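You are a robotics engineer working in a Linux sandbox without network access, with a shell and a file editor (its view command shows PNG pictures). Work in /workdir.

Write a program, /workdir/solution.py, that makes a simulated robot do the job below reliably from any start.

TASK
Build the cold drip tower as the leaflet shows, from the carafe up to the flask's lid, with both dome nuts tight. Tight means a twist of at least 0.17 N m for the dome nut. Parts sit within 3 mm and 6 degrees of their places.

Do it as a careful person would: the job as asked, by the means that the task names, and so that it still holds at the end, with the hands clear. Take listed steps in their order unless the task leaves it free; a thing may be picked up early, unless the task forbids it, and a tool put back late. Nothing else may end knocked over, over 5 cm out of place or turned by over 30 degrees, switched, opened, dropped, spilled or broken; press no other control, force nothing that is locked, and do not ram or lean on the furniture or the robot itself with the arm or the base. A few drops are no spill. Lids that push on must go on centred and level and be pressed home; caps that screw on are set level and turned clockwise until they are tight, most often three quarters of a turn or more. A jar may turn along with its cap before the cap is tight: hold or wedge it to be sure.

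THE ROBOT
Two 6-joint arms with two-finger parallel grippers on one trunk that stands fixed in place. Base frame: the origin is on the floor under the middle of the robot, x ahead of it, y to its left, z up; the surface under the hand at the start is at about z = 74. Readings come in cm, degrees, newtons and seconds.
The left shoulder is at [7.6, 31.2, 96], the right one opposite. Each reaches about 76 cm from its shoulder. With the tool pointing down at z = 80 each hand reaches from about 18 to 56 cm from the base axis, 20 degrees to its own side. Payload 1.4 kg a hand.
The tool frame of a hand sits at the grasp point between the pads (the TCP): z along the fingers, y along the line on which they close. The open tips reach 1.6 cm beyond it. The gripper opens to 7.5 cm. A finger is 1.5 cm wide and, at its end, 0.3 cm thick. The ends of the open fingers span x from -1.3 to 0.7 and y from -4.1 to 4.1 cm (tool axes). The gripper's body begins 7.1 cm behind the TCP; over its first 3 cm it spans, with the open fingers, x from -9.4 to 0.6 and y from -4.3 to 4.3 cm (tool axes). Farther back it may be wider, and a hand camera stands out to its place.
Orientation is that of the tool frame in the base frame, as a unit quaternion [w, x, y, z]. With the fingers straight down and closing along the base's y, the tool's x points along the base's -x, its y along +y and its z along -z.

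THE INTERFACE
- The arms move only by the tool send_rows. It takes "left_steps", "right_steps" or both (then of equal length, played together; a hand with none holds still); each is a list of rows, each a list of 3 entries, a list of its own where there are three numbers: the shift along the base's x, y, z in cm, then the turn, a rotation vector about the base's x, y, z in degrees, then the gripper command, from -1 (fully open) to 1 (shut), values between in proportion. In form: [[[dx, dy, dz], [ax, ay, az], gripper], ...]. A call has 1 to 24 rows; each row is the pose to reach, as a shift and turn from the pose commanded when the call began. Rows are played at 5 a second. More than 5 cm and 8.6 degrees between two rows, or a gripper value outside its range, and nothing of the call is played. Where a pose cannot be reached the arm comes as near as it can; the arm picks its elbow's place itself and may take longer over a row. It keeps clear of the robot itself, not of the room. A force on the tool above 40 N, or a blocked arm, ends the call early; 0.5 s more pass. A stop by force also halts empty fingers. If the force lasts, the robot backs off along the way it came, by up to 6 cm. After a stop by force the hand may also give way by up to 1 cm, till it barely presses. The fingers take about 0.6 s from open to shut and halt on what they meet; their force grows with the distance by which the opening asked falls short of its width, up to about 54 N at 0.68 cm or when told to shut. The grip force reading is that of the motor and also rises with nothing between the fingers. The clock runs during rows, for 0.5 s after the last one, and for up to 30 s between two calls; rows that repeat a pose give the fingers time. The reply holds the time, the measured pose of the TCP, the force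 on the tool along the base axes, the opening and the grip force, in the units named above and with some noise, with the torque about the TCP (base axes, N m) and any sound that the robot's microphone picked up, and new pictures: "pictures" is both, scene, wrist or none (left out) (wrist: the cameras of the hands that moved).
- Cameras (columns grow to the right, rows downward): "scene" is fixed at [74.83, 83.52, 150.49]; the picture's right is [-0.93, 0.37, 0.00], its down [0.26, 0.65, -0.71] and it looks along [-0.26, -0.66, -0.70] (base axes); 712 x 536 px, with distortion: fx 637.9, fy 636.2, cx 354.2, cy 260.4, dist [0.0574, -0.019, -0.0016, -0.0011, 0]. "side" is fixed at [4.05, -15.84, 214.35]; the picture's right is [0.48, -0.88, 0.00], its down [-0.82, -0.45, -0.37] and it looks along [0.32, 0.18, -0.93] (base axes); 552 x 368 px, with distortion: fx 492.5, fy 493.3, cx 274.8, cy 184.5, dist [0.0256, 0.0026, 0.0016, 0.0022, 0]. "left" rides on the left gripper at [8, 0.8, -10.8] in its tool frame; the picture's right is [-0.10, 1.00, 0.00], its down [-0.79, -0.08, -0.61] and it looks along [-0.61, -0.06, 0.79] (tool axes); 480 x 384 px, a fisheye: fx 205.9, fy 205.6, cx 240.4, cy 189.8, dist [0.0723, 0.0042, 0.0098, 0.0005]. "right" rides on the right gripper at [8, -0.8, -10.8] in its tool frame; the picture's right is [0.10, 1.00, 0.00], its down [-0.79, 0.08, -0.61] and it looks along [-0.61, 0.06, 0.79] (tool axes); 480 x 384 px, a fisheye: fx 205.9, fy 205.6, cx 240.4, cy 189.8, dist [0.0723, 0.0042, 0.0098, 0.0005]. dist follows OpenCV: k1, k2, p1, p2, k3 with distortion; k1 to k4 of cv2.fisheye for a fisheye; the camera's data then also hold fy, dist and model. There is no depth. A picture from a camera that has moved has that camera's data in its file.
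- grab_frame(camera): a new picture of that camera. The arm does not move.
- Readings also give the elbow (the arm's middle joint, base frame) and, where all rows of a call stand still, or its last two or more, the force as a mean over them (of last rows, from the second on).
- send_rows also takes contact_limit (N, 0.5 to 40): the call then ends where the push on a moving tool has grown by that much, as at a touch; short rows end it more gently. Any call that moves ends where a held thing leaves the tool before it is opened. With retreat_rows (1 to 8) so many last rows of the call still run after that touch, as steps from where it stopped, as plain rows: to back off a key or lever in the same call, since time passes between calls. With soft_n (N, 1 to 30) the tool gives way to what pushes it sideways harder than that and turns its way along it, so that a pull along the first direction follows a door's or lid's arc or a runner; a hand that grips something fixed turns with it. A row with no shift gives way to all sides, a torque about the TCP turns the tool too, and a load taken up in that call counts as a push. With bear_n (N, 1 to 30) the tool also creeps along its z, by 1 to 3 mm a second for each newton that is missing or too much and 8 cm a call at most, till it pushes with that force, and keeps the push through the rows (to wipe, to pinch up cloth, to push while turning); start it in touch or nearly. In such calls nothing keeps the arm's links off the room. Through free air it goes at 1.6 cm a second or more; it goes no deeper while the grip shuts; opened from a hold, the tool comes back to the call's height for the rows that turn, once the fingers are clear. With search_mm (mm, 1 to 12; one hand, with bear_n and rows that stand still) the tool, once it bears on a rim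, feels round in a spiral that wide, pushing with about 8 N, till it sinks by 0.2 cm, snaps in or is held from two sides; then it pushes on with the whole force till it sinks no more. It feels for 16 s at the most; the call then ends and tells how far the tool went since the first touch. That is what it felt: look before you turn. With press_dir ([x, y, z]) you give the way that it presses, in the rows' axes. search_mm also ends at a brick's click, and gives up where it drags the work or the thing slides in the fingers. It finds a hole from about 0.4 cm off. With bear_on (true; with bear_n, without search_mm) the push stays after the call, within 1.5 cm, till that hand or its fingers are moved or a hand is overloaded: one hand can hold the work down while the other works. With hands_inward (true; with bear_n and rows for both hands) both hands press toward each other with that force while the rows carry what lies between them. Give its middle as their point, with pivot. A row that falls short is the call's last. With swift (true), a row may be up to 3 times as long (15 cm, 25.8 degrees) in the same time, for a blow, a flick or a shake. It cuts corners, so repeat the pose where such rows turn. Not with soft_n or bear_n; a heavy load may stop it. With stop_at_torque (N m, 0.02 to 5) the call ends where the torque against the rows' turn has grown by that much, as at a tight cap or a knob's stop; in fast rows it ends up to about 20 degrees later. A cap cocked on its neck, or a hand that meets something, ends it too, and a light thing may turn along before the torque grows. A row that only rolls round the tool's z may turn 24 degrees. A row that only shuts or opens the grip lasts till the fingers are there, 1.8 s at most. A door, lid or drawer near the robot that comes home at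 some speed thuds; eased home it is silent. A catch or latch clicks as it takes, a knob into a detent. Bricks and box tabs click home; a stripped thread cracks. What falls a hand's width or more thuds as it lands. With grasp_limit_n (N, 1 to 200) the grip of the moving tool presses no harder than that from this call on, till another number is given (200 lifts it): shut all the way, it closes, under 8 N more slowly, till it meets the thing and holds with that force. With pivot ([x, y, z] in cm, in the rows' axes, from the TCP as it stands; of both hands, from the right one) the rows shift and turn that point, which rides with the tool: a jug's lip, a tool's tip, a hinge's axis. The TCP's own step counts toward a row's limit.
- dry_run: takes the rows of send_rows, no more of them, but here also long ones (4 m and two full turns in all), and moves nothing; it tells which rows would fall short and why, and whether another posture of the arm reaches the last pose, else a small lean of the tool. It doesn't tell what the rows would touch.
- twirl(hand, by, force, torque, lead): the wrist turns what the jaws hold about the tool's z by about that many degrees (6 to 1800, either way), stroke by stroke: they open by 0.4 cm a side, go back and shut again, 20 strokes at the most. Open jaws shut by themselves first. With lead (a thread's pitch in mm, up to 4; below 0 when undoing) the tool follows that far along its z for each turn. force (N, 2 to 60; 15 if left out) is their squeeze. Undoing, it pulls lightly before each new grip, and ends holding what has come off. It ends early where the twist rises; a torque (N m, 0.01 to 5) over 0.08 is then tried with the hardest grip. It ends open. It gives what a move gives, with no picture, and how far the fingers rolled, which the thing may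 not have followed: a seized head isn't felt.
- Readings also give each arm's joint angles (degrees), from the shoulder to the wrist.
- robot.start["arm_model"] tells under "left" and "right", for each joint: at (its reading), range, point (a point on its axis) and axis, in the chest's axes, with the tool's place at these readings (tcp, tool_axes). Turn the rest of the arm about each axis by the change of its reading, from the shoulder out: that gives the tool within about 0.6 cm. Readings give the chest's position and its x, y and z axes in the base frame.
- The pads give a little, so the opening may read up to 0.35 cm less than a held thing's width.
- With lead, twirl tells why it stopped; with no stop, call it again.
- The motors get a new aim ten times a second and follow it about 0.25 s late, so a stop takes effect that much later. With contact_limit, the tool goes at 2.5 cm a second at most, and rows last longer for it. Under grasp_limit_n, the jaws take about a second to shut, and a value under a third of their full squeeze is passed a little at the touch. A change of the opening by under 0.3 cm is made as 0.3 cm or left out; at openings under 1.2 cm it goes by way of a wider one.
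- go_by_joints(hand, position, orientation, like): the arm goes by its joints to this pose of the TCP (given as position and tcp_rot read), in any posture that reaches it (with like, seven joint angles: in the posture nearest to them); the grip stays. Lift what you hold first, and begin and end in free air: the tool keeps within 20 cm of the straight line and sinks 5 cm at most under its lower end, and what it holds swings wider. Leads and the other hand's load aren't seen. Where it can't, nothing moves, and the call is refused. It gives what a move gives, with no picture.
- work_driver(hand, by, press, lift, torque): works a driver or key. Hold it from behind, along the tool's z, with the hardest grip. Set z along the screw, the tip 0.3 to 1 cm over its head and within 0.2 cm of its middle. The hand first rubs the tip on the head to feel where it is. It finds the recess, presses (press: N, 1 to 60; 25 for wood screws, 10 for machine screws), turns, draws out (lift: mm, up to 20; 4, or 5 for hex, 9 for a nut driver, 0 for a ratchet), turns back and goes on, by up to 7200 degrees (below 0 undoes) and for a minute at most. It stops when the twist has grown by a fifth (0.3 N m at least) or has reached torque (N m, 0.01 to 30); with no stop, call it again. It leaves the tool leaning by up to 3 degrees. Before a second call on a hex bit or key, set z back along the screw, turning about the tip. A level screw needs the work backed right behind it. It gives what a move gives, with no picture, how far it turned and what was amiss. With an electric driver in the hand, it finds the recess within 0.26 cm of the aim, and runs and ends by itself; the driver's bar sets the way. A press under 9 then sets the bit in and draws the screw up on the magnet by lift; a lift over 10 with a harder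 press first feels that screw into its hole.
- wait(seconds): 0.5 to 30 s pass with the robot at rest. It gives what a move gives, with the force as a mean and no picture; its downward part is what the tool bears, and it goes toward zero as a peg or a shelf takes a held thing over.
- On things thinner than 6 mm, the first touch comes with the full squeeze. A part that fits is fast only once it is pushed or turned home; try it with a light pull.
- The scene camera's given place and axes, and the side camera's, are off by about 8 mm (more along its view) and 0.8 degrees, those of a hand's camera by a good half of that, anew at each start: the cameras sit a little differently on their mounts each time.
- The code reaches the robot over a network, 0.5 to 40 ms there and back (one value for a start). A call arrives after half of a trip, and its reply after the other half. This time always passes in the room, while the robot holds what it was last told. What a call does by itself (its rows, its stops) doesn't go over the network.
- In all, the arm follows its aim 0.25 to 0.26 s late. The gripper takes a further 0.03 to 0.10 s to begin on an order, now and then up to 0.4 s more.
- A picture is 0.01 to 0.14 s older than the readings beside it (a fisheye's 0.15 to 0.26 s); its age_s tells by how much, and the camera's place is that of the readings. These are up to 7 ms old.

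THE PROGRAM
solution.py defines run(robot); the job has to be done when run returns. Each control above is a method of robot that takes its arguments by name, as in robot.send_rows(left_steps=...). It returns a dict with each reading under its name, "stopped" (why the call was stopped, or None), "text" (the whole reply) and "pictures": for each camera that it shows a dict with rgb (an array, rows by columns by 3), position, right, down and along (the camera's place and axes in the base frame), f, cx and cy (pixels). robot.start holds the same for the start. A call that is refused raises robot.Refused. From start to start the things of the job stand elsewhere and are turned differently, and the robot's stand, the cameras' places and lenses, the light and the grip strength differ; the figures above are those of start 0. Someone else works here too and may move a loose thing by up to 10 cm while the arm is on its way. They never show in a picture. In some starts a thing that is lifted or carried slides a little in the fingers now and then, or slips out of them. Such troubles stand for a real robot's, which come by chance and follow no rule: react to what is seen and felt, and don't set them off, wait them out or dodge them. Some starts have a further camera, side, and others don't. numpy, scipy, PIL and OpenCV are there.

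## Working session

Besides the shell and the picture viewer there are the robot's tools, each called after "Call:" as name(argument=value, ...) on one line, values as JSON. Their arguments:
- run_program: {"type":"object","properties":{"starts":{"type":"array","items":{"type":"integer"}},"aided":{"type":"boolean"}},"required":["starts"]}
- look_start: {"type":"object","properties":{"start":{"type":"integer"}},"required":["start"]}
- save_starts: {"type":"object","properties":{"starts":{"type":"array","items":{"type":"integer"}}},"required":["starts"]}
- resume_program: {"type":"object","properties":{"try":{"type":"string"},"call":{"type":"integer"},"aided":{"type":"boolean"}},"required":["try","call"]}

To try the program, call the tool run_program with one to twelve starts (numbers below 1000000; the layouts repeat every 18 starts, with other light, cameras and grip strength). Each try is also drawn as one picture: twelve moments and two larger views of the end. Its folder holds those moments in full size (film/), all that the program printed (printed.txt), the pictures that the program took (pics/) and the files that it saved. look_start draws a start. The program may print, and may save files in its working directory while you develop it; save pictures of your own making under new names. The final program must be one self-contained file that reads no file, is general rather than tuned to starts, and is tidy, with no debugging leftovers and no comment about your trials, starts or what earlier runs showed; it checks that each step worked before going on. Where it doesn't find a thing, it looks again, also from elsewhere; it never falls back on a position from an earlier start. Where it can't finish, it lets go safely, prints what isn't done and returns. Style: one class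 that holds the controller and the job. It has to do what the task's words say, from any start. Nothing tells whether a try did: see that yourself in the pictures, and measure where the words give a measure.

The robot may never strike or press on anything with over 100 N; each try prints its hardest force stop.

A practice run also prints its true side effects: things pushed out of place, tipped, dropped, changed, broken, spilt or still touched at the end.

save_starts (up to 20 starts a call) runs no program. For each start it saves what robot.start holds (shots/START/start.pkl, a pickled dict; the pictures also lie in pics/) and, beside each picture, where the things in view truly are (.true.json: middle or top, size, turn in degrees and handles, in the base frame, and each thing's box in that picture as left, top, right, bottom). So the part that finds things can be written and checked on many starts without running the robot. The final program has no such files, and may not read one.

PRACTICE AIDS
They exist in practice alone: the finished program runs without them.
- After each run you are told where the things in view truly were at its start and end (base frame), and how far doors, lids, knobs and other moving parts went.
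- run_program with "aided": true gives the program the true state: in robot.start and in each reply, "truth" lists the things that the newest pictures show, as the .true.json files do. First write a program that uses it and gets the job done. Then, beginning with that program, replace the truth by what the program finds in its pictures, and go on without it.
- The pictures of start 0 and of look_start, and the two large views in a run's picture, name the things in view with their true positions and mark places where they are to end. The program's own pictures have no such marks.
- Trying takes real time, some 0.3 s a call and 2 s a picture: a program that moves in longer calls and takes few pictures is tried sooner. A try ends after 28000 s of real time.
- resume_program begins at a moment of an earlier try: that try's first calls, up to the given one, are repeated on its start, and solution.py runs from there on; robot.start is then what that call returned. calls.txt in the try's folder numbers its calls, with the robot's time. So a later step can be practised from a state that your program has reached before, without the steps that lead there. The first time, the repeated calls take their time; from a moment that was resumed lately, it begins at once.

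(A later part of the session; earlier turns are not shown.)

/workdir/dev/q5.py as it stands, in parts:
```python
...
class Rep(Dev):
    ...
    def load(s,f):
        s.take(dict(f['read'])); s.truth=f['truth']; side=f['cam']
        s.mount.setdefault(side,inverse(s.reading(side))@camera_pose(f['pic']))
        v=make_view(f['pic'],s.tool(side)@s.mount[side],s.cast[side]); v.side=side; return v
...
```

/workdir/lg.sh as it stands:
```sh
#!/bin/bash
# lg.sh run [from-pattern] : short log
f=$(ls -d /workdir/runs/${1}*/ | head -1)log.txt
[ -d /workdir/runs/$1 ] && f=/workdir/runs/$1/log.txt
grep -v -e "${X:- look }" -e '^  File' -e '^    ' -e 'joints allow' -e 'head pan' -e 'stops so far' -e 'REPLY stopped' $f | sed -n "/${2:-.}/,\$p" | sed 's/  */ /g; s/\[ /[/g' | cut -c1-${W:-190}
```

```bash
cd /workdir; X=xxxx W=220 ./lg.sh 055_start67 '^\[63[4-9] '| head -24 | cut -c1-190; echo ...;  X=xxxx W=220 ./lg.sh 055_start67 '^\[67[0-9] '| head -28 | cut -c1-190; cd dev;  python3 show.py 055_start67 all 0 277 278 311
```

```text
[634 966s] f275 look l shel:0.75/0.8/152 shel:0.80/0.7/60 spac:0.94/0.9/48 beak:0.88/0.8/42 base:-? nut*:0.65/0.6/17 err[0.29 0.45 0.13] lean 0.6/0
[634 966s] miss [-0.09 -0.05 -0.8 -0.18 0.62 0. ] true [-0.07 -0.04 0.69] 0 F [1.8, 0.3, 3.2] lag [-0.09 0.18 -0.45] gap 2.27
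[637 972s] stroke az -11 tq [0.14, -0.08, 0.09] F [-2.6, -7.7, -4.9] gap 2.27 grip 19.3 h 0.83 (102.3, 113.0)
[639 974s] RELOCATE right [-0.03 -0.08 -0.93 -0.49 1.01 0.49]
[639 974s] f276 look r spac:0.99/0.9/87 shel:0.75/0.9/128 shel:0.70/0.6/103 beak:0.87/0.9/27 base:0.90/0.8/29 nut:0.90/1.0/62 err[0.19 0.44 0.14] lean 0.0/0
[641 979s] stroke az -26 tq [0.0, 0.0, -0.01] F [0.3, -1.8, 0.6] gap 2.27 grip 17.2 h 0.81 (102.3, 63.0)
[643 982s] RELOCATE right [-0.1 -0.09 -1.02 -0.54 1.04 0.55]
[643 982s] f277 look r spac:0.96/0.9/87 shel:0.75/0.9/125 shel:0.72/0.6/102 beak:0.90/0.9/29 base:0.91/0.8/29 nut:0.76/0.9/62 err[0.18 0.44 0.06] lean 0.4/0
[646 988s] stroke az -26 tq [-0.09, -0.05, 0.06] F [-1.6, -4.1, 0.1] gap 2.26 grip 16.9 h 0.74 (102.3, -69.0)
[648 990s] RELOCATE right [-0.05 -0.09 -1.05 -0.4 1.07 0.48]
[648 990s] f278 look r spac:0.95/0.9/88 shel:0.80/0.9/126 shel:0.74/0.6/103 beak:0.87/0.9/27 base:0.97/0.8/27 nut:0.90/0.9/62 err[0.19 0.44 0.15] lean 0.7/0
[650 996s] CUT stopped in row 9 (right hand): the held thing left the tool; the commanded pose is now the measured one
[651 997s] stroke az -27 tq [-0.04, -0.02, 0.02] F [2.9, 2.7, 6.3] gap 0.09 grip 0.0 h 0.72 (102.2, 166.0)
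[653 1000s] RELOCATE right [-0.24 -0.18 -1.15 -0.61 1.39 0.38]
[653 1000s] f279 look r spac:0.95/0.9/87 shel:0.68/0.8/128 shel:0.71/0.6/102 beak:0.83/0.8/28 base:0.94/0.8/26 nut:0.86/0.9/62 err[0.18 0.43 0.14] lean 1.2/0
[655 1005s] stroke az -26 tq [-0.07, 0.04, 0.01] F [-1.5, -5.5, 0.3] gap 2.25 grip 19.5 h 0.71 (102.2, 63.0)
[657 1008s] RELOCATE right [-0.12 -0.27 -0.97 -0.3 1.14 0.14]
[657 1008s] f280 look r spac:0.94/0.9/87 shel:0.58/0.8/126 shel:0.73/0.6/102 beak:0.87/0.9/28 base:0.91/0.9/26 nut:0.80/0.9/60 err[0.17 0.45 0.1 ] lean 1.3/0
[659 1012s] stroke az -26 tq [-0.03, 0.01, 0.01] F [-1.7, -5.2, 0.3] gap 2.26 grip 17.4 h 0.67 (102.2, -67.0)
[661 1015s] RELOCATE right [-0.25 -0.22 -1.11 -0.26 1.37 0.36]
[661 1015s] f281 look r spac:0.92/0.9/88 shel:0.55/0.9/129? shel:0.74/0.6/103 beak:0.87/0.9/24 base:0.94/0.9/25 nut:0.75/0.9/62 err[0.18 0.44 0.17] lean 1.8/0
[664 1021s] stroke az -26 tq [0.01, 0.02, 0.06] F [-4.2, -8.0, 0.1] gap 2.3 grip 17.4 h 0.64 (102.1, 166.0)
[666 1024s] RELOCATE right [-0.03 -0.08 -1.04 -0.38 0.93 0.44]
[666 1024s] f282 look r spac:0.93/0.9/88 shel:0.73/0.8/116 shel:0.74/0.6/102 beak:0.85/0.9/30 base:0.95/0.8/27 nut:0.78/0.9/58 err[0.17 0.44 0.08] lean 2.2/0
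...
[670 1031s] stroke az -27 tq [0.06, -0.03, 0.07] F [-0.4, -4.0, -2.5] gap 0.0 grip 16.4 h 0.55 (102.1, 38.0)
[672 1034s] RELOCATE right [-0.05 -0.26 -0.9 -0.58 1.08 -0.05]
[672 1034s] f283 look r spac:0.96/0.9/81 shel:0.65/0.8/97? shel:0.75/0.6/95 beak:0.86/0.9/21 base:0.95/0.9/28 nut:0.73/0.9/58 err[0.18 0.45 0.22] lean 2.4/0
[675 1040s] stroke az -26 tq [0.02, -0.01, 0.02] F [-0.9, -5.0, -1.8] gap 1.79 grip 18.0 h 0.69 (102.1, 15.0)
[677 1043s] RELOCATE right [0.01 -0.05 -0.85 -0.33 0.59 0.63]
[677 1043s] f284 look r spac:0.95/0.9/88 shel:0.64/0.8/129 shel:0.72/0.6/102 beak:0.88/0.9/28 base:0.95/0.9/28 nut:0.81/0.9/56 err[0.19 0.45 0.17] lean 2.9/0
[681 1049s] stroke az -26 tq [-0.01, 0.04, 0.02] F [-0.9, -5.0, -0.5] gap 2.29 grip 18.0 h 0.54 (102.0, -114.0)
[683 1052s] f285 look r spac:0.96/0.9/82 shel:0.71/0.8/95 shel:0.74/0.6/102 beak:0.86/0.9/23 base:0.95/0.9/29 nut:0.83/0.9/58 err[0.17 0.46 0.14] lean 2.7/0
[687 1059s] stroke az -26 tq [-0.06, -0.01, 0.02] F [-0.5, -4.0, 0.1] gap 2.25 grip 18.3 h 0.51 (102.0, 116.0)
[689 1062s] f286 look r spac:0.85/0.8/86 shel:0.37/0.6/105! shel:0.68/0.6/96 beak:0.78/0.9/18 base:0.83/0.9/23 nut:0.83/1.0/58 err[0.14 0.61 0.7 ] lean 0.8/0
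[692 1067s] stroke az -26 tq [-0.08, 0.0, -0.02] F [1.9, 3.6, 3.0] gap 2.27 grip 15.9 h 0.97 (101.9, -12.0)
[694 1070s] f287 look r spac:0.94/0.9/65 shel:0.70/0.8/86 shel:0.77/0.6/98 beak:0.95/0.9/17 base:0.78/0.8/31 nut:0.85/0.9/56 err[0.16 0.59 0.7 ] lean 1.1/0
[696 1075s] stroke az -26 tq [-0.05, 0.01, 0.01] F [-1.3, -5.2, -0.3] gap 2.3 grip 17.3 h 0.97 (101.9, -132.0)
[698 1077s] f288 look r spac:0.90/0.9/56 shel:0.85/0.7/105 shel:0.72/0.6/91 beak:-? base:0.52/0.8/29? nut:0.83/0.9/60 err[0.15 0.55 1.09] lean 0.8/0
[700 1082s] CUT stopped in row 1 (right hand): the held thing left the tool; the commanded pose is now the measured one
[701 1084s] stroke az -27 tq [0.01, -0.06, 0.02] F [3.5, 3.3, 2.5] gap 0.0 grip 13.8 h 1.26 (101.8, 102.0)
[703 1087s] RELOCATE right [0.01 -0.37 -0.04 1.45 1.24 -0.2 ]
[703 1087s] f289 look r spac:0.90/0.9/84 shel:0.86/0.8/96 shel:0.73/0.6/98 beak:0.90/0.9/17 base:0.32/0.5/42! nut:0.78/0.9/60 err[0.17 0.51 0.83] lean 1.4/0
[707 1093s] CUT stopped in row 1 (right hand): the held thing left the tool; the commanded pose is now the measured one
[708 1095s] stroke az -26 tq [0.05, -0.05, 0.02] F [-1.5, -4.0, -2.2] gap 0.0 grip 0.1 h 1.00 (101.8, 91.0)
[710 1098s] f290 look r spac:0.88/1.0/44 shel:0.86/0.8/95 shel:0.77/0.6/92 beak:-? base:0.52/0.8/30? nut:0.83/0.9/60 err[0.15 0.54 1.08] lean 1.2/0
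[714 1104s] CUT stopped in row 1 (right hand): the held thing left the tool; the commanded pose is now the measured one
[715 1106s] stroke az -27 tq [0.01, 0.01, 0.04] F [1.1, -1.0, -0.1] gap 0.0 grip 38.1 h 1.25 (101.8, 71.0)
[717 1109s] f291 look r spac:0.88/0.9/64 shel:0.91/0.8/94 shel:0.79/0.6/92 beak:0.85/0.9/14 base:0.49/0.7/30? nut:0.84/0.9/60 err[0.15 0.54 1.03] lean 0.9/0
[719 1113s] CUT stopped in row 4 (right hand): the held thing left the tool; the commanded pose is now the measured one
[720 1115s] stroke az -27 tq [-0.06, 0.02, 0.05] F [4.7, 5.7, 5.0] gap 0.0 grip 20.7 h 1.20 (101.8, 55.0)
[722 1118s] f292 look r spac:0.95/0.9/84 shel:0.75/0.5/28 shel:0.79/0.6/98 beak:0.91/0.9/18 base:0.53/0.8/32? nut:0.89/0.9/60 err[0.14 0.57 0.78] lean 1.2/0
[724 1123s] stroke az -26 tq [-0.09, -0.06, 0.02] F [-2.0, -3.6, 0.7] gap 2.27 grip 17.3 h 0.95 (101.8, 21.0)
```

View /workdir/v/s.png

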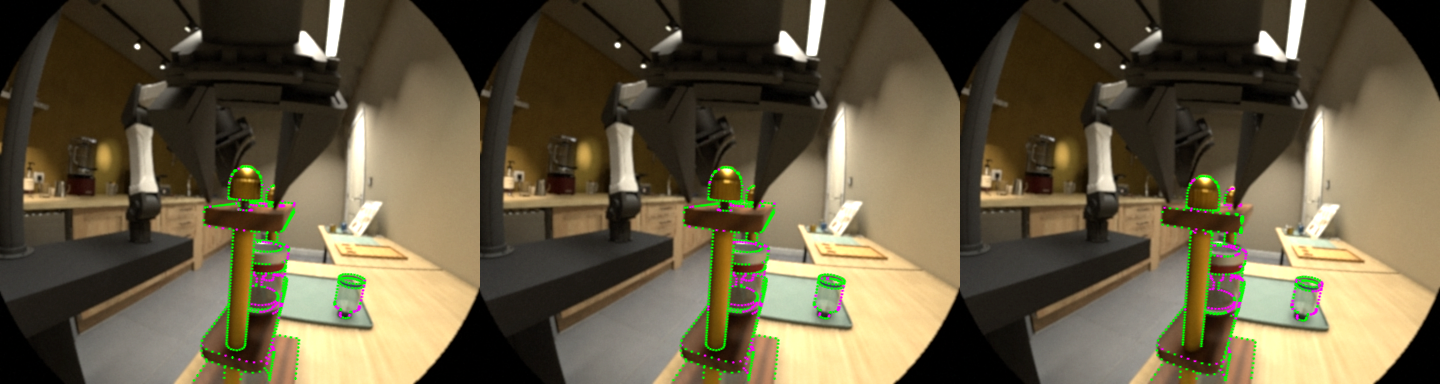

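```bash
cd /workdir; cat runs/055_start79/printed.txt | tail -4; ls runs/055_start79/film; X=xxxx W=220 ./lg.sh 055_start79 'pick collar' | grep -v "f[0-9]* look"| cut -c1-170 | head -44
```

```text
The tower is built.
parts 15 wall 2486 cpu 198
00_0s.png
01_61s.png
02_95s.png
03_143s.png
04_212s.png
05_329s.png
06_456s.png
07_695s.png
08_818s.png
09_958s.png
10_1182s.png
11_1283s.png
[75 133s] pick collar left az -31 tilt 36 worst 1.9 [54.47 44.64 74.42]
[87 149s] gap 4.87 grip moved [0.05 -0. -0.06 -0.44 0.61 0.35]
[87 149s] seat collar
[93 166s] miss [7.52 -2.25 -9.44 0.45 -0.51 0. ] true [-7.49 2.2 9.31] 1 F [-0.4, 1.6, -0.8] lag [0.23 -0.19 0.11] gap 4.83
[96 170s] miss [0.14 0.14 -2.54 -0.18 0.22 0. ] true [-0.19 -0.1 2.41] 1 F [-0.3, -0.1, 0.4] lag [0.11 0.04 -0.18] gap 4.83
[99 172s] miss [-0.11 0.01 -1.71 -0.07 0.52 0. ] true [0.01 -0.01 1.51] 0 F [2.4, -2.8, 0.8] lag [0.05 0.01 -0.26] gap 4.83
[102 174s] miss [0. -0.04 -1.31 0.06 0.32 -0. ] true [0.02 0.09 1.21] 0 F [-0.3, -0.4, -0.5] lag [0.06 -0.02 -0.23] gap 4.83
[105 177s] miss [-0.06 0.01 -0.25 -0.04 -0.52 0. ] true [0.02 -0.01 0.21] 0 F [-0.7, -0.1, 0.8] lag [0.05 0.01 -0.29] gap 4.83
[108 179s] miss [-0.07 -0.01 -0.06 0.04 -0.09 0. ] true [0.02 -0.01 0.01] 1 F [1.3, -1.3, 4.3] lag [-0.01 0.04 -0.57] gap 4.83
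[109 181s] let go
[113 184s] check coll:0.78/0.9/46 err[0.19 -0.24 0.01] lean 1.6/0
[113 184s] miss [-0.11 -0.01 -0.06 -0.19 1.57 0. ] true [0.12 -0.01 0.01] 0 F [1.9, -1.1, 0.6] lag [-0.16 -0.05 0.2 ] gap 6.44
[113 184s] == saved 2
[113 184s] pick shelf right az 28 tilt 30 worst 1.7 [56.43 -23.27 75.52]
[122 201s] gap 2.34 grip moved [-0.1 0.04 -0.12 0.09 -0.34 0.12]
[122 201s] seat shelf
[128 216s] miss [1.01 0.53 -16.89 0.68 9.76 0.25] true [-1.08 -0.4 16.9 ] 9 F [-1.9, -0.8, -1.4] lag [0.03 0.21 0.15] gap 2.34
[131 218s] miss [0.44 -0.18 -15.62 0.29 9.15 -0.38] true [-0.48 0.3 15.6 ] 9 F [0.2, 0.4, 0.0] lag [0.3 -0.02 -0.05] gap 2.34
[134 220s] miss [-0.02 0.07 -14.83 0.13 8.22 0.03] true [0.02 -0. 14.8 ] 8 F [-2.5, -1.1, -1.6] lag [0.27 0.07 -0.05] gap 2.34
[137 222s] miss [-0.02 0.06 -13.2 0.23 4.13 -0. ] true [0.02 -0. 13.2 ] 4 F [-1.5, -0.9, -1.8] lag [0.29 0.1 0.12] gap 2.34
[140 225s] miss [-0.05 0.05 -9.2 0.05 -0.21 -0.05] true [0.12 -0. 9.2 ] 1 F [-0.5, -0.1, 0.3] lag [0.25 0.11 -0.07] gap 2.38
[143 228s] miss [-0.02 0.1 -4.55 0.49 -0.81 0.03] true [0.12 -0. 4.6 ] 1 F [1.7, 1.9, 0.4] lag [0.29 0.08 0.56] gap 2.38
[146 231s] miss [-0.04 0.07 -0.66 -0.21 -0.4 -0.03] true [0.12 -0. 0.7 ] 1 F [0.3, -0.4, 0.2] lag [0.25 0.09 -0.12] gap 2.38
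[149 232s] miss [-0.05 0.06 0.01 -0.14 -0.37 -0.05] true [0.12 -0. 0. ] 1 F [-1.1, -0.5, 1.3] lag [0.28 0.05 -0.34] gap 2.38
[150 234s] let go
[154 237s] check shel:0.86/1.0/82 err[0.23 -0.24 -0.06] lean 0.3/0
[154 237s] miss [-0.06 0.02 0.08 -0.1 0.28 0.01] true [0.12 -0. 0. ] 0 F [0.5, 0.9, 1.3] lag [-0.09 0.01 0.11] gap 0.77
[154 237s] == saved 3
[154 237s] pick beaker left az -31 tilt 45 worst 1.7 [64.07 36.07 74.33]
[167 254s] gap 5.46 grip moved [-0.27 0.06 0.32 0.07 -1.82 0.43]
[167 254s] seat beaker
[173 269s] miss [2.38 -0.13 -4.55 -1.02 -4.19 0. ] true [-2.7 0.3 4.8] 1 F [-0.5, 2.3, 0.0] lag [0.27 -0.16 0.35] gap 5.46
[176 272s] miss [0.49 0.06 -2.43 -0.22 -1.02 0. ] true [-1. 0.1 2.7] 3 F [0.4, -0.6, -0.3] lag [0.28 -0.04 0.23] gap 5.46
[179 274s] miss [0.04 -0.09 -1.86 -0.18 -0.07 0. ] true [-0.6 0.3 2.1] 4 F [-0.3, -0.7, -0.1] lag [0.29 -0.1 0.3 ] gap 5.46
[182 277s] miss [0.18 -0.14 -1.02 1.14 2.75 -0. ] true [-0.4 0.2 1.1] 4 F [-0.5, 0.1, -0.8] lag [0.12 -0.06 -0.01] gap 5.46
[185 279s] miss [-0.07 -0.05 -0.39 -0.49 1.7 0. ] true [-0.1 0.1 0.4] 2 F [-1.5, 1.9, -1.1] lag [0.35 -0.18 0.41] gap 5.46
[188 281s] miss [0.07 -0.12 0.02 -0.1 -0.66 0. ] true [0. 0.1 0. ] 1 F [-2.0, 0.9, 0.1] lag [0.32 -0.17 0.03] gap 5.46
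[189 283s] let go
[193 286s] check beak:0.86/0.8/60 err[0.25 -0.32 -0.06] lean 0.3/0
[193 286s] miss [-0.1 -0.04 0.06 -0.3 -0.17 0. ] true [0.1 0.1 0. ] 0 F [2.3, -1.7, 0.2] lag [-0.09 0.04 0.2 ] gap 6.96
[193 286s] == saved 4
[193 286s] pick filter left az 8 tilt 26 worst 1.8 [52.86 38.29 74.42]
[203 301s] gap 1.29 grip moved [-0.06 0.02 -0.18 -0.51 -0.01 -0.03]
[203 301s] seat filter
```

```bash
cd /workdir; X=xxxx W=220 ./lg.sh 055_start79 'seat filter' | grep -v "f[0-9]* look"| cut -c1-170 | head -32; cd dev; python3 - <<'E'
import pickle,glob
for f in sorted(glob.glob('/workdir/runs/055_start79/f*.pkl'))[60:135]:
    r=pickle.load(open(f,'rb'))
    c=[(x['name'],x['centre'],x['tilt']) for x in r['truth'] or [] if 'collar' in x['name'] or 'funnel' in x['name']]
    if c and c!=globals().get('last'): print(f[-8:],r['call'],c); last=c
E
```

```text
[203 301s] seat filter
[208 310s] miss [0.99 -0.35 -8.41 -0.63 -0.12 0. ] true [-0.9 0.2 8.27] 0 F [-1.6, 1.5, -1.8] lag [-0.02 0.04 -0.04] gap 1.29
[211 312s] miss [-0.02 -0. -7. -0.13 -0.23 0. ] true [0.1 -0.1 6.87] 0 F [0.8, -1.8, 1.5] lag [0.01 0.06 -0.05] gap 1.29
[214 314s] miss [0.13 -0.12 -5.72 -0.16 -0.6 0. ] true [-0. 0. 5.57] 1 F [5.7, -2.6, 3.0] lag [0.08 0.03 0.35] gap 1.29
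[217 315s] miss [-0.02 -0.02 -5.79 0.05 -0.3 0. ] true [0.1 0. 5.67] 0 F [-0.5, -0.7, -0.2] lag [0.12 -0.04 0.58] gap 1.29
[220 318s] miss [-0.1 -0.05 -5.03 0.1 0.18 -0. ] true [0.1 -0. 4.97] 0 F [1.7, -1.2, 1.1] lag [0.02 -0.03 0.34] gap 1.29
[223 320s] miss [-0.05 -0.07 -1.4 0.02 0.17 -0. ] true [0.1 -0. 1.27] 0 F [1.9, -1.1, -0.4] lag [0.1 -0.06 0.27] gap 1.29
[226 322s] miss [-0.06 -0.05 -0.06 0.17 0.41 -0. ] true [0.1 -0. -0.03] 0 F [1.2, -0.3, 1.2] lag [0.1 -0.07 0.19] gap 1.29
[227 324s] let go
[231 327s] check filt:-? err[0.16 -0.3 0.11] lean 0.3/0
[231 327s] miss [-0.01 -0.03 -0.06 0.09 0.24 -0. ] true [0.1 -0. -0.13] 0 F [1.5, -1.0, 0.7] lag [-0.13 -0.02 0.18] gap 1.99
[231 327s] == saved 5
[231 327s] pick dish left az 8 tilt 36 worst 1.5 [54.51 27.52 74.39]
[244 345s] gap 5.63 grip moved [-0.07 -0.03 -0.11 0.13 0.54 0.13]
[244 345s] seat dish
[250 360s] miss [0.88 0.22 -3.56 0.49 2.58 -0. ] true [-0.9 -0.22 3.51] 3 F [-0.3, -0.6, -0.3] lag [0.18 0.05 -0.2 ] gap 5.63
[253 363s] miss [0.08 0.06 -2.29 -0.2 0.22 0. ] true [-0.1 -0.12 2.21] 1 F [0.6, -1.3, 0.2] lag [0.1 0.05 -0.14] gap 5.63
[256 365s] miss [0. 0.02 -1.24 -0.06 -0.2 0. ] true [-0.09 -0.02 1.01] 0 F [3.4, -3.0, 1.4] lag [0.12 0.06 0.06] gap 5.63
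[259 368s] TRUTH elsewhere collar [-845.1, 244.7, -5998.9] tilt 0 yaw -75.0
[259 368s] miss [-0.11 0.1 -0.06 0.06 -0.3 0. ] true [0.11 -0.12 0.01] 1 F [1.4, -2.2, 3.5] lag [-0.02 0.2 -0.17] gap 5.63
[260 370s] let go
[264 372s] check dish:0.87/0.9/62 err[0.22 -0.27 -0.08] lean 1.3/0
[264 372s] miss [-0.04 0.05 -0.01 -0.82 -1. 0. ] true [0.11 -0.11 0.01] 0 F [0.8, -0.8, 0.6] lag [-0.14 0.01 0.18] gap 7.21
[264 372s] == saved 6
[264 372s] pick spacer right az -3 tilt 45 worst 1.2 [48.84 -33. 74.39]
[275 389s] gap 1.57 grip moved [-0.1 0.05 -0.07 -0.28 0.01 0.14]
[275 389s] seat spacer
[280 400s] miss [1.62 0.62 -15.64 1.01 -1.47 -0. ] true [-1.61 -0.51 15.64] 1 F [-0.5, -0.5, -0.1] lag [0.42 0.18 0.18] gap 1.57
[283 402s] miss [0.56 0.21 -13.72 1.09 -1.35 -0. ] true [-0.51 -0.11 13.74] 1 F [0.5, 0.0, -0.2] lag [0.35 0.11 0.62] gap 1.57
[286 403s] miss [-0.02 0.01 -13.28 -0.1 -0.1 0. ] true [-0.01 -0.01 13.34] 1 F [1.9, 3.1, 0.7] lag [0.3 0.09 0.87] gap 1.57
[289 405s] miss [0.01 -0.02 -12.24 -0.26 0.04 0. ] true [-0.01 -0.01 12.24] 1 F [1.6, 1.1, 0.6] lag [0.28 0.12 0.88] gap 1.57
[292 408s] miss [-0.01 0.08 -8.23 -0.06 0.12 0. ] true [-0.01 -0.01 8.24] 0 F [2.2, 2.1, 0.1] lag [0.32 0.09 0.84] gap 1.57
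f060.pkl 142 [('drip collar', [45.6, 2.6, 84.4], 0)]
f117.pkl 259 [('drip collar', [-845.1, 244.7, -5998.9], 0)]
```

```bash
cd /workdir; grep -o "^\[[0-9]* [0-9]*s\] *f[0-9]* look .\|coll:[^ ]*" runs/055_start79/log.txt | paste -s | sed 's/\t\[/\n[/g' | grep coll | sed -n 10,60p | tr '\n' ';' | sed 's/\t/ /g; s/  */ /g'; cd dev; python3 show.py 055_start79 collar 7 62 64 78 82 98 116
```

```text
[130 218s] f52 look r coll:0.95/1.0/74;[131 218s] f53 look l coll:0.84/1.0/51;[133 220s] f54 look r coll:0.90/1.0/76;[134 220s] f55 look l coll:0.65/0.9/51;[136 222s] f56 look r coll:0.89/1.0/79;[137 222s] f57 look l coll:0.68/0.9/51;[139 225s] f58 look r coll:0.89/0.9/89;[140 225s] f59 look l coll:0.66/0.9/51;[142 228s] f60 look r coll:0.81/0.7/106;[143 228s] f61 look l coll:0.75/0.8/28;[145 231s] f62 look r coll:0.42/0.7/102?;[146 231s] f63 look l coll:0.84/0.4/12;[148 232s] f64 look r coll:0.81/0.5/88;[149 232s] f65 look l coll:-?;[153 237s] f66 look r coll:0.67/0.9/62;[154 237s] f67 look l coll:-?;[172 269s] f72 look l coll:0.97/0.9/35;[175 272s] f74 look l coll:0.94/0.8/77;[178 274s] f76 look l coll:0.95/0.8/82;[181 277s] f78 look l coll:0.95/0.8/91;[184 279s] f80 look l coll:0.89/0.7/92;[187 281s] f82 look l coll:0.46/0.8/96?;[192 286s] f84 look l coll:0.82/0.9/80;[208 310s] f91 look r coll:0.63/0.7/12;[210 312s] f92 look l coll:-?;[211 312s] f93 look r coll:0.50/0.7/14?;[213 314s] f94 look l coll:-?;[214 314s] f95 look r coll:0.56/0.7/16;[216 315s] f96 look l coll:-?;[217 315s] f97 look r coll:0.78/0.7/15;[219 318s] f98 look l coll:-?;[220 318s] f99 look r coll:0.55/0.8/16?;[222 320s] f100 look l coll:0.90/0.7/18;[223 320s] f101 look r coll:0.54/0.7/16?;[225 322s] f102 look l coll:0.61/0.7/17?;[226 322s] f103 look r coll:0.67/0.7/16;[230 327s] f104 look l coll:0.55/0.5/17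;[231 327s] f105 look r coll:0.55/0.8/16;[410 555s] f187 look r coll:-?;[438 587s] f203 look r coll:-?;[446 595s] f205 look r coll:-?;[886 1247s] f361 look l coll:-?;
```

View /workdir/v/s.png

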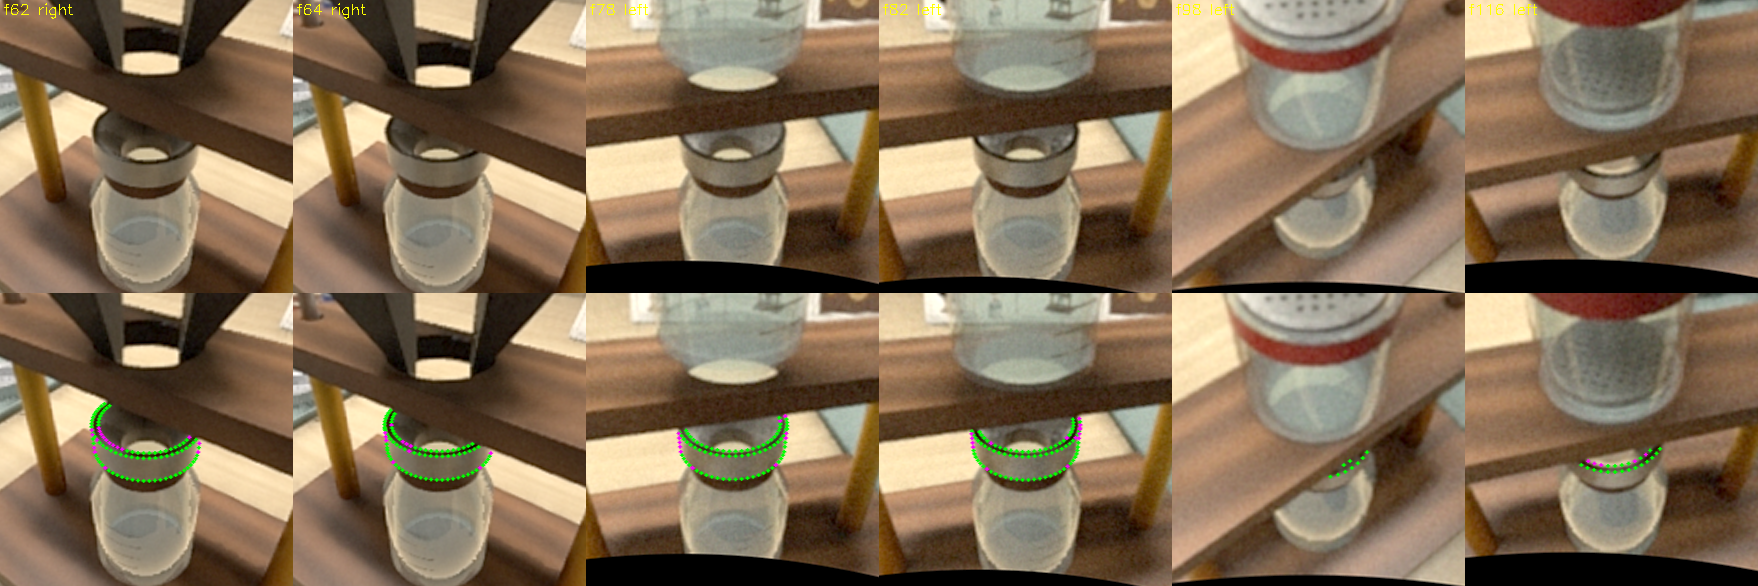

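```bash
cd /workdir/dev; python3 show.py 055_start79 carafe 9 114 115 116 117 118 119; grep -i -n "collar\|funnel" ../runs/055_start79/final.json | head -c 300; python3 - <<'E'
import pickle,glob,json
for i in range(112,122):
    r=pickle.load(open(f'/workdir/runs/055_start79/f{i:03d}.pkl','rb'))
    print(i,r['call'],r['cam'],[x['name'][:9] for x in r['truth'] if x['centre'][2]>79 or x['centre'][2]<0],{k:v for k,v in r['read'].items() if not k.startswith(('left_','right_','chest','arm_','head','stops so','stopped')) and 'joints allow' not in k})
print([(x['name'],x['centre']) for x in json.load(open('/workdir/runs/055_start79/final.json'))])
E
```

```text
1:[{"name": "drip tower base", "centre": [45.5, 2.7, 87.8], "size": [22.0, 13.0, 27.6], "yaw": 89.0, "tilt": 0, "foot_top_z": [74.0, 101.6]}, {"name": "small carafe", "centre": [45.5, 2.6, 79.9], "size": [5.8, 5.8, 8.6], "yaw": -105.0, "tilt": 0, "foot_top_z": [75.6, 84.2]}, {"name": "drip collar", 112 252 left ['drip towe', 'small car', 'drip coll', 'tower she', 'spacer tu', 'spacer tu', 'grounds b', 'stem filt', 'spreader ', 'water fla'] {'time': 362.7}
113 253 right ['drip towe', 'small car', 'drip coll', 'tower she', 'spacer tu', 'spacer tu', 'grounds b', 'stem filt', 'spreader ', 'water fla'] {'time': 362.7}
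114 255 left ['drip towe', 'small car', 'drip coll', 'tower she', 'spacer tu', 'spacer tu', 'grounds b', 'stem filt', 'spreader ', 'water fla'] {'time': 365.0}
115 256 right ['drip towe', 'small car', 'drip coll', 'tower she', 'spacer tu', 'spacer tu', 'grounds b', 'stem filt', 'spreader ', 'water fla'] {'time': 365.0}
116 258 left ['drip towe', 'small car', 'drip coll', 'tower she', 'spacer tu', 'spacer tu', 'grounds b', 'stem filt', 'spreader ', 'water fla'] {'time': 367.5}
117 259 right ['drip towe', 'small car', 'drip coll', 'tower she', 'spacer tu', 'spacer tu', 'grounds b', 'stem filt', 'spreader ', 'water fla'] {'time': 367.5}
118 263 left ['drip towe', 'small car', 'drip coll', 'tower she', 'spacer tu', 'spacer tu', 'grounds b', 'stem filt', 'spreader ', 'water fla'] {'time': 372.5}
119 264 right ['drip towe', 'small car', 'drip coll', 'tower she', 'spacer tu', 'spacer tu', 'grounds b', 'stem filt', 'spreader ', 'water fla'] {'time': 372.5}
120 264 right ['drip towe', 'small car', 'drip coll', 'tower she', 'spacer tu', 'spacer tu', 'grounds b', 'stem filt', 'spreader ', 'water fla'] {'time': 372.5}
121 266 right ['drip towe', 'small car', 'drip coll', 'tower she', 'spacer tu', 'spacer tu', 'grounds b', 'stem filt', 'spreader ', 'water fla'] {'time': 378.6}
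[('drip tower base', [45.5, 2.7, 87.8]), ('small carafe', [45.5, 2.6, 79.9]), ('drip collar', [-845.1, 244.7, -5998.9]), ('tower shelf', [45.5, 2.7, 99.8]), ('tower shelf', [45.6, 2.7, 88.1]), ('spacer tube', [45.7, 10.4, 93.9]), ('spacer tube', [45.4, -5.2, 93.9]), ('grounds beaker', [45.7, 2.7, 91.1]), ('stem filter', [45.8, 2.7, 91.4]), ('spreader dish', [45.6, 2.7, 94.9]), ('drip valve', [45.5, 2.7, 100.2]), ('flask seal', [45.5, 2.7, 101.9]), ('water flask', [45.5, 2.7, 105.9]), ('flask lid', [45.5, 2.8, 111.5]), ('dome nut', [45.6, 10.5, 101.6]), ('dome nut', [45.4, -5.1, 101.6])]
```

View /workdir/v/s.png

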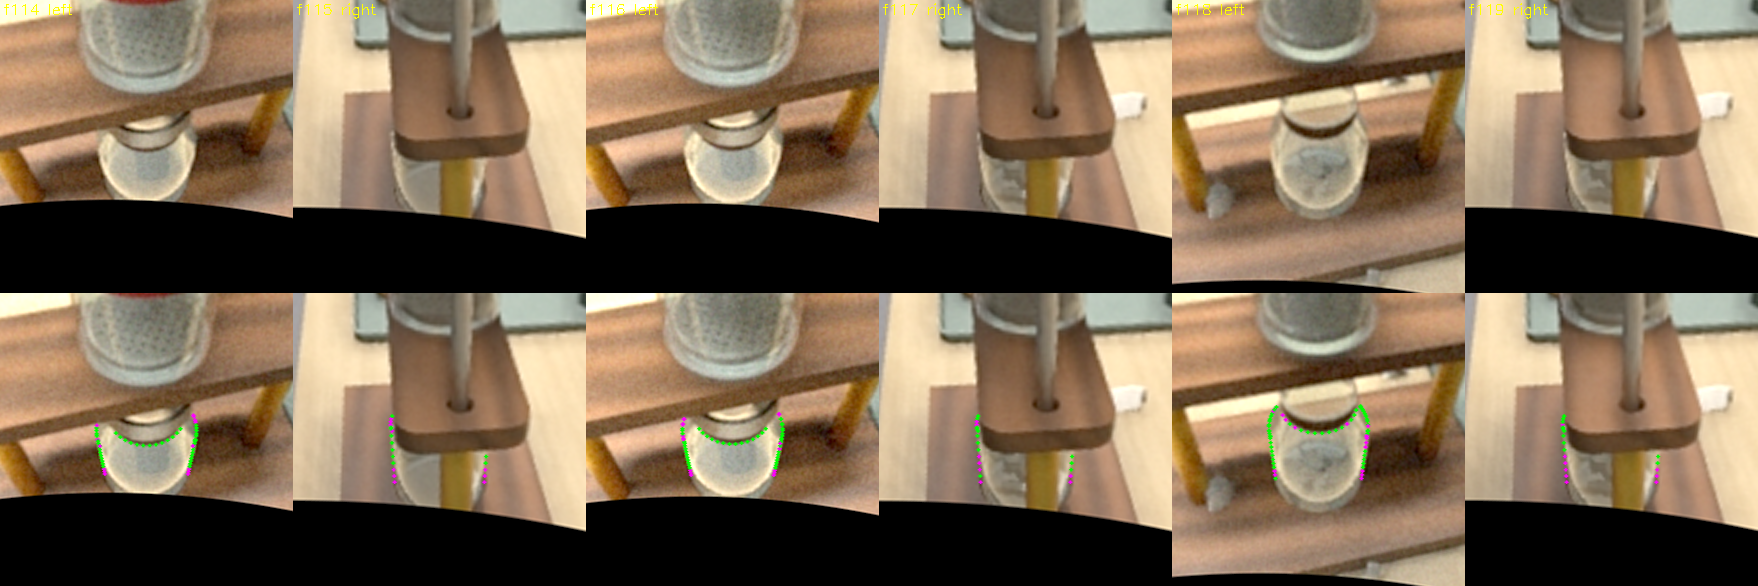

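```bash
cd /workdir; cat > solution.py <<'E'
def run(robot):
    last=None
    for k in range(14):
        r=robot.wait(seconds=0.5) if k else robot.start
        t=robot.grab_frame(camera='scene')['truth']
        row=[(x['name'][-6:],x['centre'],x['yaw'],x['tilt']) for x in t if any(w in x['name'] for w in ('collar','carafe','dish'))]
        if row!=last: print(r['time'],row,[k for k in r if not k.startswith(('left_','right_','chest','arm_','head','stop','time','text','pict','truth'))])
        last=row
E
sed -n 255,260p runs/055_start79/calls.txt; cd dev; python3 - <<'E'
import pickle,glob
last=None
for f in sorted(glob.glob('/workdir/runs/055_start79/f*.pkl'))[44:120]:
    r=pickle.load(open(f,'rb'))
    c=[(x['centre'],x['tilt'],x['yaw']) for x in r['truth'] or [] if 'collar' in x['name'] or 'carafe' in x['name']]
    if len(c)==2 and c!=last: print(f[-8:],r['call'],c); last=c
E
```

```text
255 365.1 s grab_frame
256 366.0 s grab_frame
257 367.5 s send_rows
258 367.6 s grab_frame
259 368.5 s grab_frame
260 369.6 s send_rows
f044.pkl 112 [([45.5, 2.6, 79.9], 0, -81.0), ([45.6, 2.6, 84.4], 0, -75.0)]
f117.pkl 259 [([45.5, 2.6, 79.9], 0, -105.0), ([-845.1, 244.7, -5998.9], 0, -75.0)]
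```

Call:
resume_program(try="055_start79", call=257, aided=true)

```text
start 79: the program ran to its end; ended at 382 s after 27 calls; force stops 0; side effects: tower funnel broken; tower spreader is still touched; picture: runs/056_start79/film.png
truly, at the start (base frame, cm): drip tower base middle [62.3, 8.3, 87.8], turned 147.0 degrees; small carafe middle [63.8, 44.7, 78.7], turned -90.0 degrees; drip collar middle [54.3, 44.7, 75.5], turned -90.0 degrees; tower shelf middle [69.4, -19.0, 75.9], turned -92.0 degrees; tower shelf middle [56.1, -23.0, 76.2], turned -92.0 degrees; spacer tube middle [49.3, -12.7, 79.6], turned -92.0 degrees; spacer tube middle [48.5, -32.7, 79.6], turned -92.0 degrees; grounds beaker middle [63.8, 36.2, 78.0], turned -90.0 degrees; stem filter middle [52.7, 38.4, 76.7], turned -84.0 degrees; spreader dish middle [54.3, 27.7, 75.2], turned -90.0 degrees; drip valve middle [47.4, -22.6, 76.4], turned -92.0 degrees; flask seal middle [44.8, 40.7, 75.5], turned -90.0 degrees; water flask middle [63.8, 27.7, 79.1], turned -90.0 degrees; flask lid middle [44.8, 31.7, 75.9], turned -90.0 degrees; dome nut middle [43.5, -15.0, 75.6], turned 88.0 degrees; dome nut middle [42.9, -30.0, 75.6], turned 88.0 degrees
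truly, at the end (base frame, cm): drip tower base middle [45.5, 2.6, 87.8], turned 89.0 degrees; small carafe middle [45.5, 2.6, 79.9], turned -105.0 degrees; drip collar middle [-845.1, 244.7, -5998.9], turned -75.0 degrees; tower shelf middle [69.4, -19.0, 75.9], turned -92.0 degrees; tower shelf middle [45.6, 2.7, 88.1], turned -91.0 degrees; spacer tube middle [49.3, -12.7, 79.6], turned -92.0 degrees; spacer tube middle [48.5, -32.7, 79.6], turned -92.0 degrees; grounds beaker middle [45.7, 2.7, 91.1], turned -66.0 degrees; stem filter middle [45.8, 2.7, 91.5], turned -124.0 degrees; spreader dish middle [45.8, 2.6, 94.9], turned -111.0 degrees; drip valve middle [47.4, -22.6, 76.4], turned -92.0 degrees; flask seal middle [44.8, 40.7, 75.5], turned -90.0 degrees; water flask middle [63.8, 27.7, 79.1], turned -90.0 degrees; flask lid middle [44.8, 31.7, 75.9], turned -90.0 degrees; dome nut middle [43.5, -15.0, 75.6], turned 88.0 degrees; dome nut middle [42.9, -30.0, 75.6], turned 88.0 degrees
367.5 [('carafe', [45.5, 2.6, 79.9], -81.0, 0), ('collar', [45.6, 2.6, 84.4], -75.0, 0), ('r dish', [45.8, 2.6, 94.9], -111.0, 0)] ["left joints allow a turn about the tool's z of"]
368.6 [('carafe', [45.5, 2.6, 79.9], -105.0, 0), ('collar', [-845.1, 244.7, -5998.9], -75.0, 0), ('r dish', [45.8, 2.6, 94.9], -111.0, 1)] ['heard']
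```

```bash
cd /workdir; sed -i "s/\[k for k in r if/[(k,r[k]) for k in r if/; s/range(14)/range(20)/" solution.py
```

```text
(no output)
```

Call:
resume_program(try="055_start79", call=256, aided=true)

```text
start 79: the program ran to its end; ended at 387 s after 39 calls; force stops 0; side effects: tower spreader is still touched; picture: runs/057_start79/film.png
truly, at the start (base frame, cm): drip tower base middle [62.3, 8.3, 87.8], turned 147.0 degrees; small carafe middle [63.8, 44.7, 78.7], turned -90.0 degrees; drip collar middle [54.3, 44.7, 75.5], turned -90.0 degrees; tower shelf middle [69.4, -19.0, 75.9], turned -92.0 degrees; tower shelf middle [56.1, -23.0, 76.2], turned -92.0 degrees; spacer tube middle [49.3, -12.7, 79.6], turned -92.0 degrees; spacer tube middle [48.5, -32.7, 79.6], turned -92.0 degrees; grounds beaker middle [63.8, 36.2, 78.0], turned -90.0 degrees; stem filter middle [52.7, 38.4, 76.7], turned -84.0 degrees; spreader dish middle [54.3, 27.7, 75.2], turned -90.0 degrees; drip valve middle [47.4, -22.6, 76.4], turned -92.0 degrees; flask seal middle [44.8, 40.7, 75.5], turned -90.0 degrees; water flask middle [63.8, 27.7, 79.1], turned -90.0 degrees; flask lid middle [44.8, 31.7, 75.9], turned -90.0 degrees; dome nut middle [43.5, -15.0, 75.6], turned 88.0 degrees; dome nut middle [42.9, -30.0, 75.6], turned 88.0 degrees
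truly, at the end (base frame, cm): drip tower base middle [45.5, 2.6, 87.8], turned 89.0 degrees; small carafe middle [45.5, 2.6, 79.9], turned -81.0 degrees; drip collar middle [45.6, 2.6, 84.4], turned -75.0 degrees; tower shelf middle [69.4, -19.0, 75.9], turned -92.0 degrees; tower shelf middle [45.6, 2.6, 88.1], turned -91.0 degrees; spacer tube middle [49.3, -12.7, 79.6], turned -92.0 degrees; spacer tube middle [48.5, -32.7, 79.6], turned -92.0 degrees; grounds beaker middle [45.7, 2.7, 91.1], turned -66.0 degrees; stem filter middle [45.8, 2.7, 91.4], turned -124.0 degrees; spreader dish middle [45.6, 2.7, 95.9], turned -111.0 degrees; drip valve middle [47.4, -22.6, 76.4], turned -92.0 degrees; flask seal middle [44.8, 40.7, 75.5], turned -90.0 degrees; water flask middle [63.8, 27.7, 79.1], turned -90.0 degrees; flask lid middle [44.8, 31.7, 75.9], turned -90.0 degrees; dome nut middle [43.5, -15.0, 75.6], turned 88.0 degrees; dome nut middle [42.9, -30.0, 75.6], turned 88.0 degrees
366.0 [('carafe', [45.5, 2.6, 79.9], -81.0, 0), ('collar', [45.6, 2.6, 84.4], -75.0, 0), ('r dish', [45.6, 2.7, 95.9], -111.0, 0)] [('taken', '')]
```

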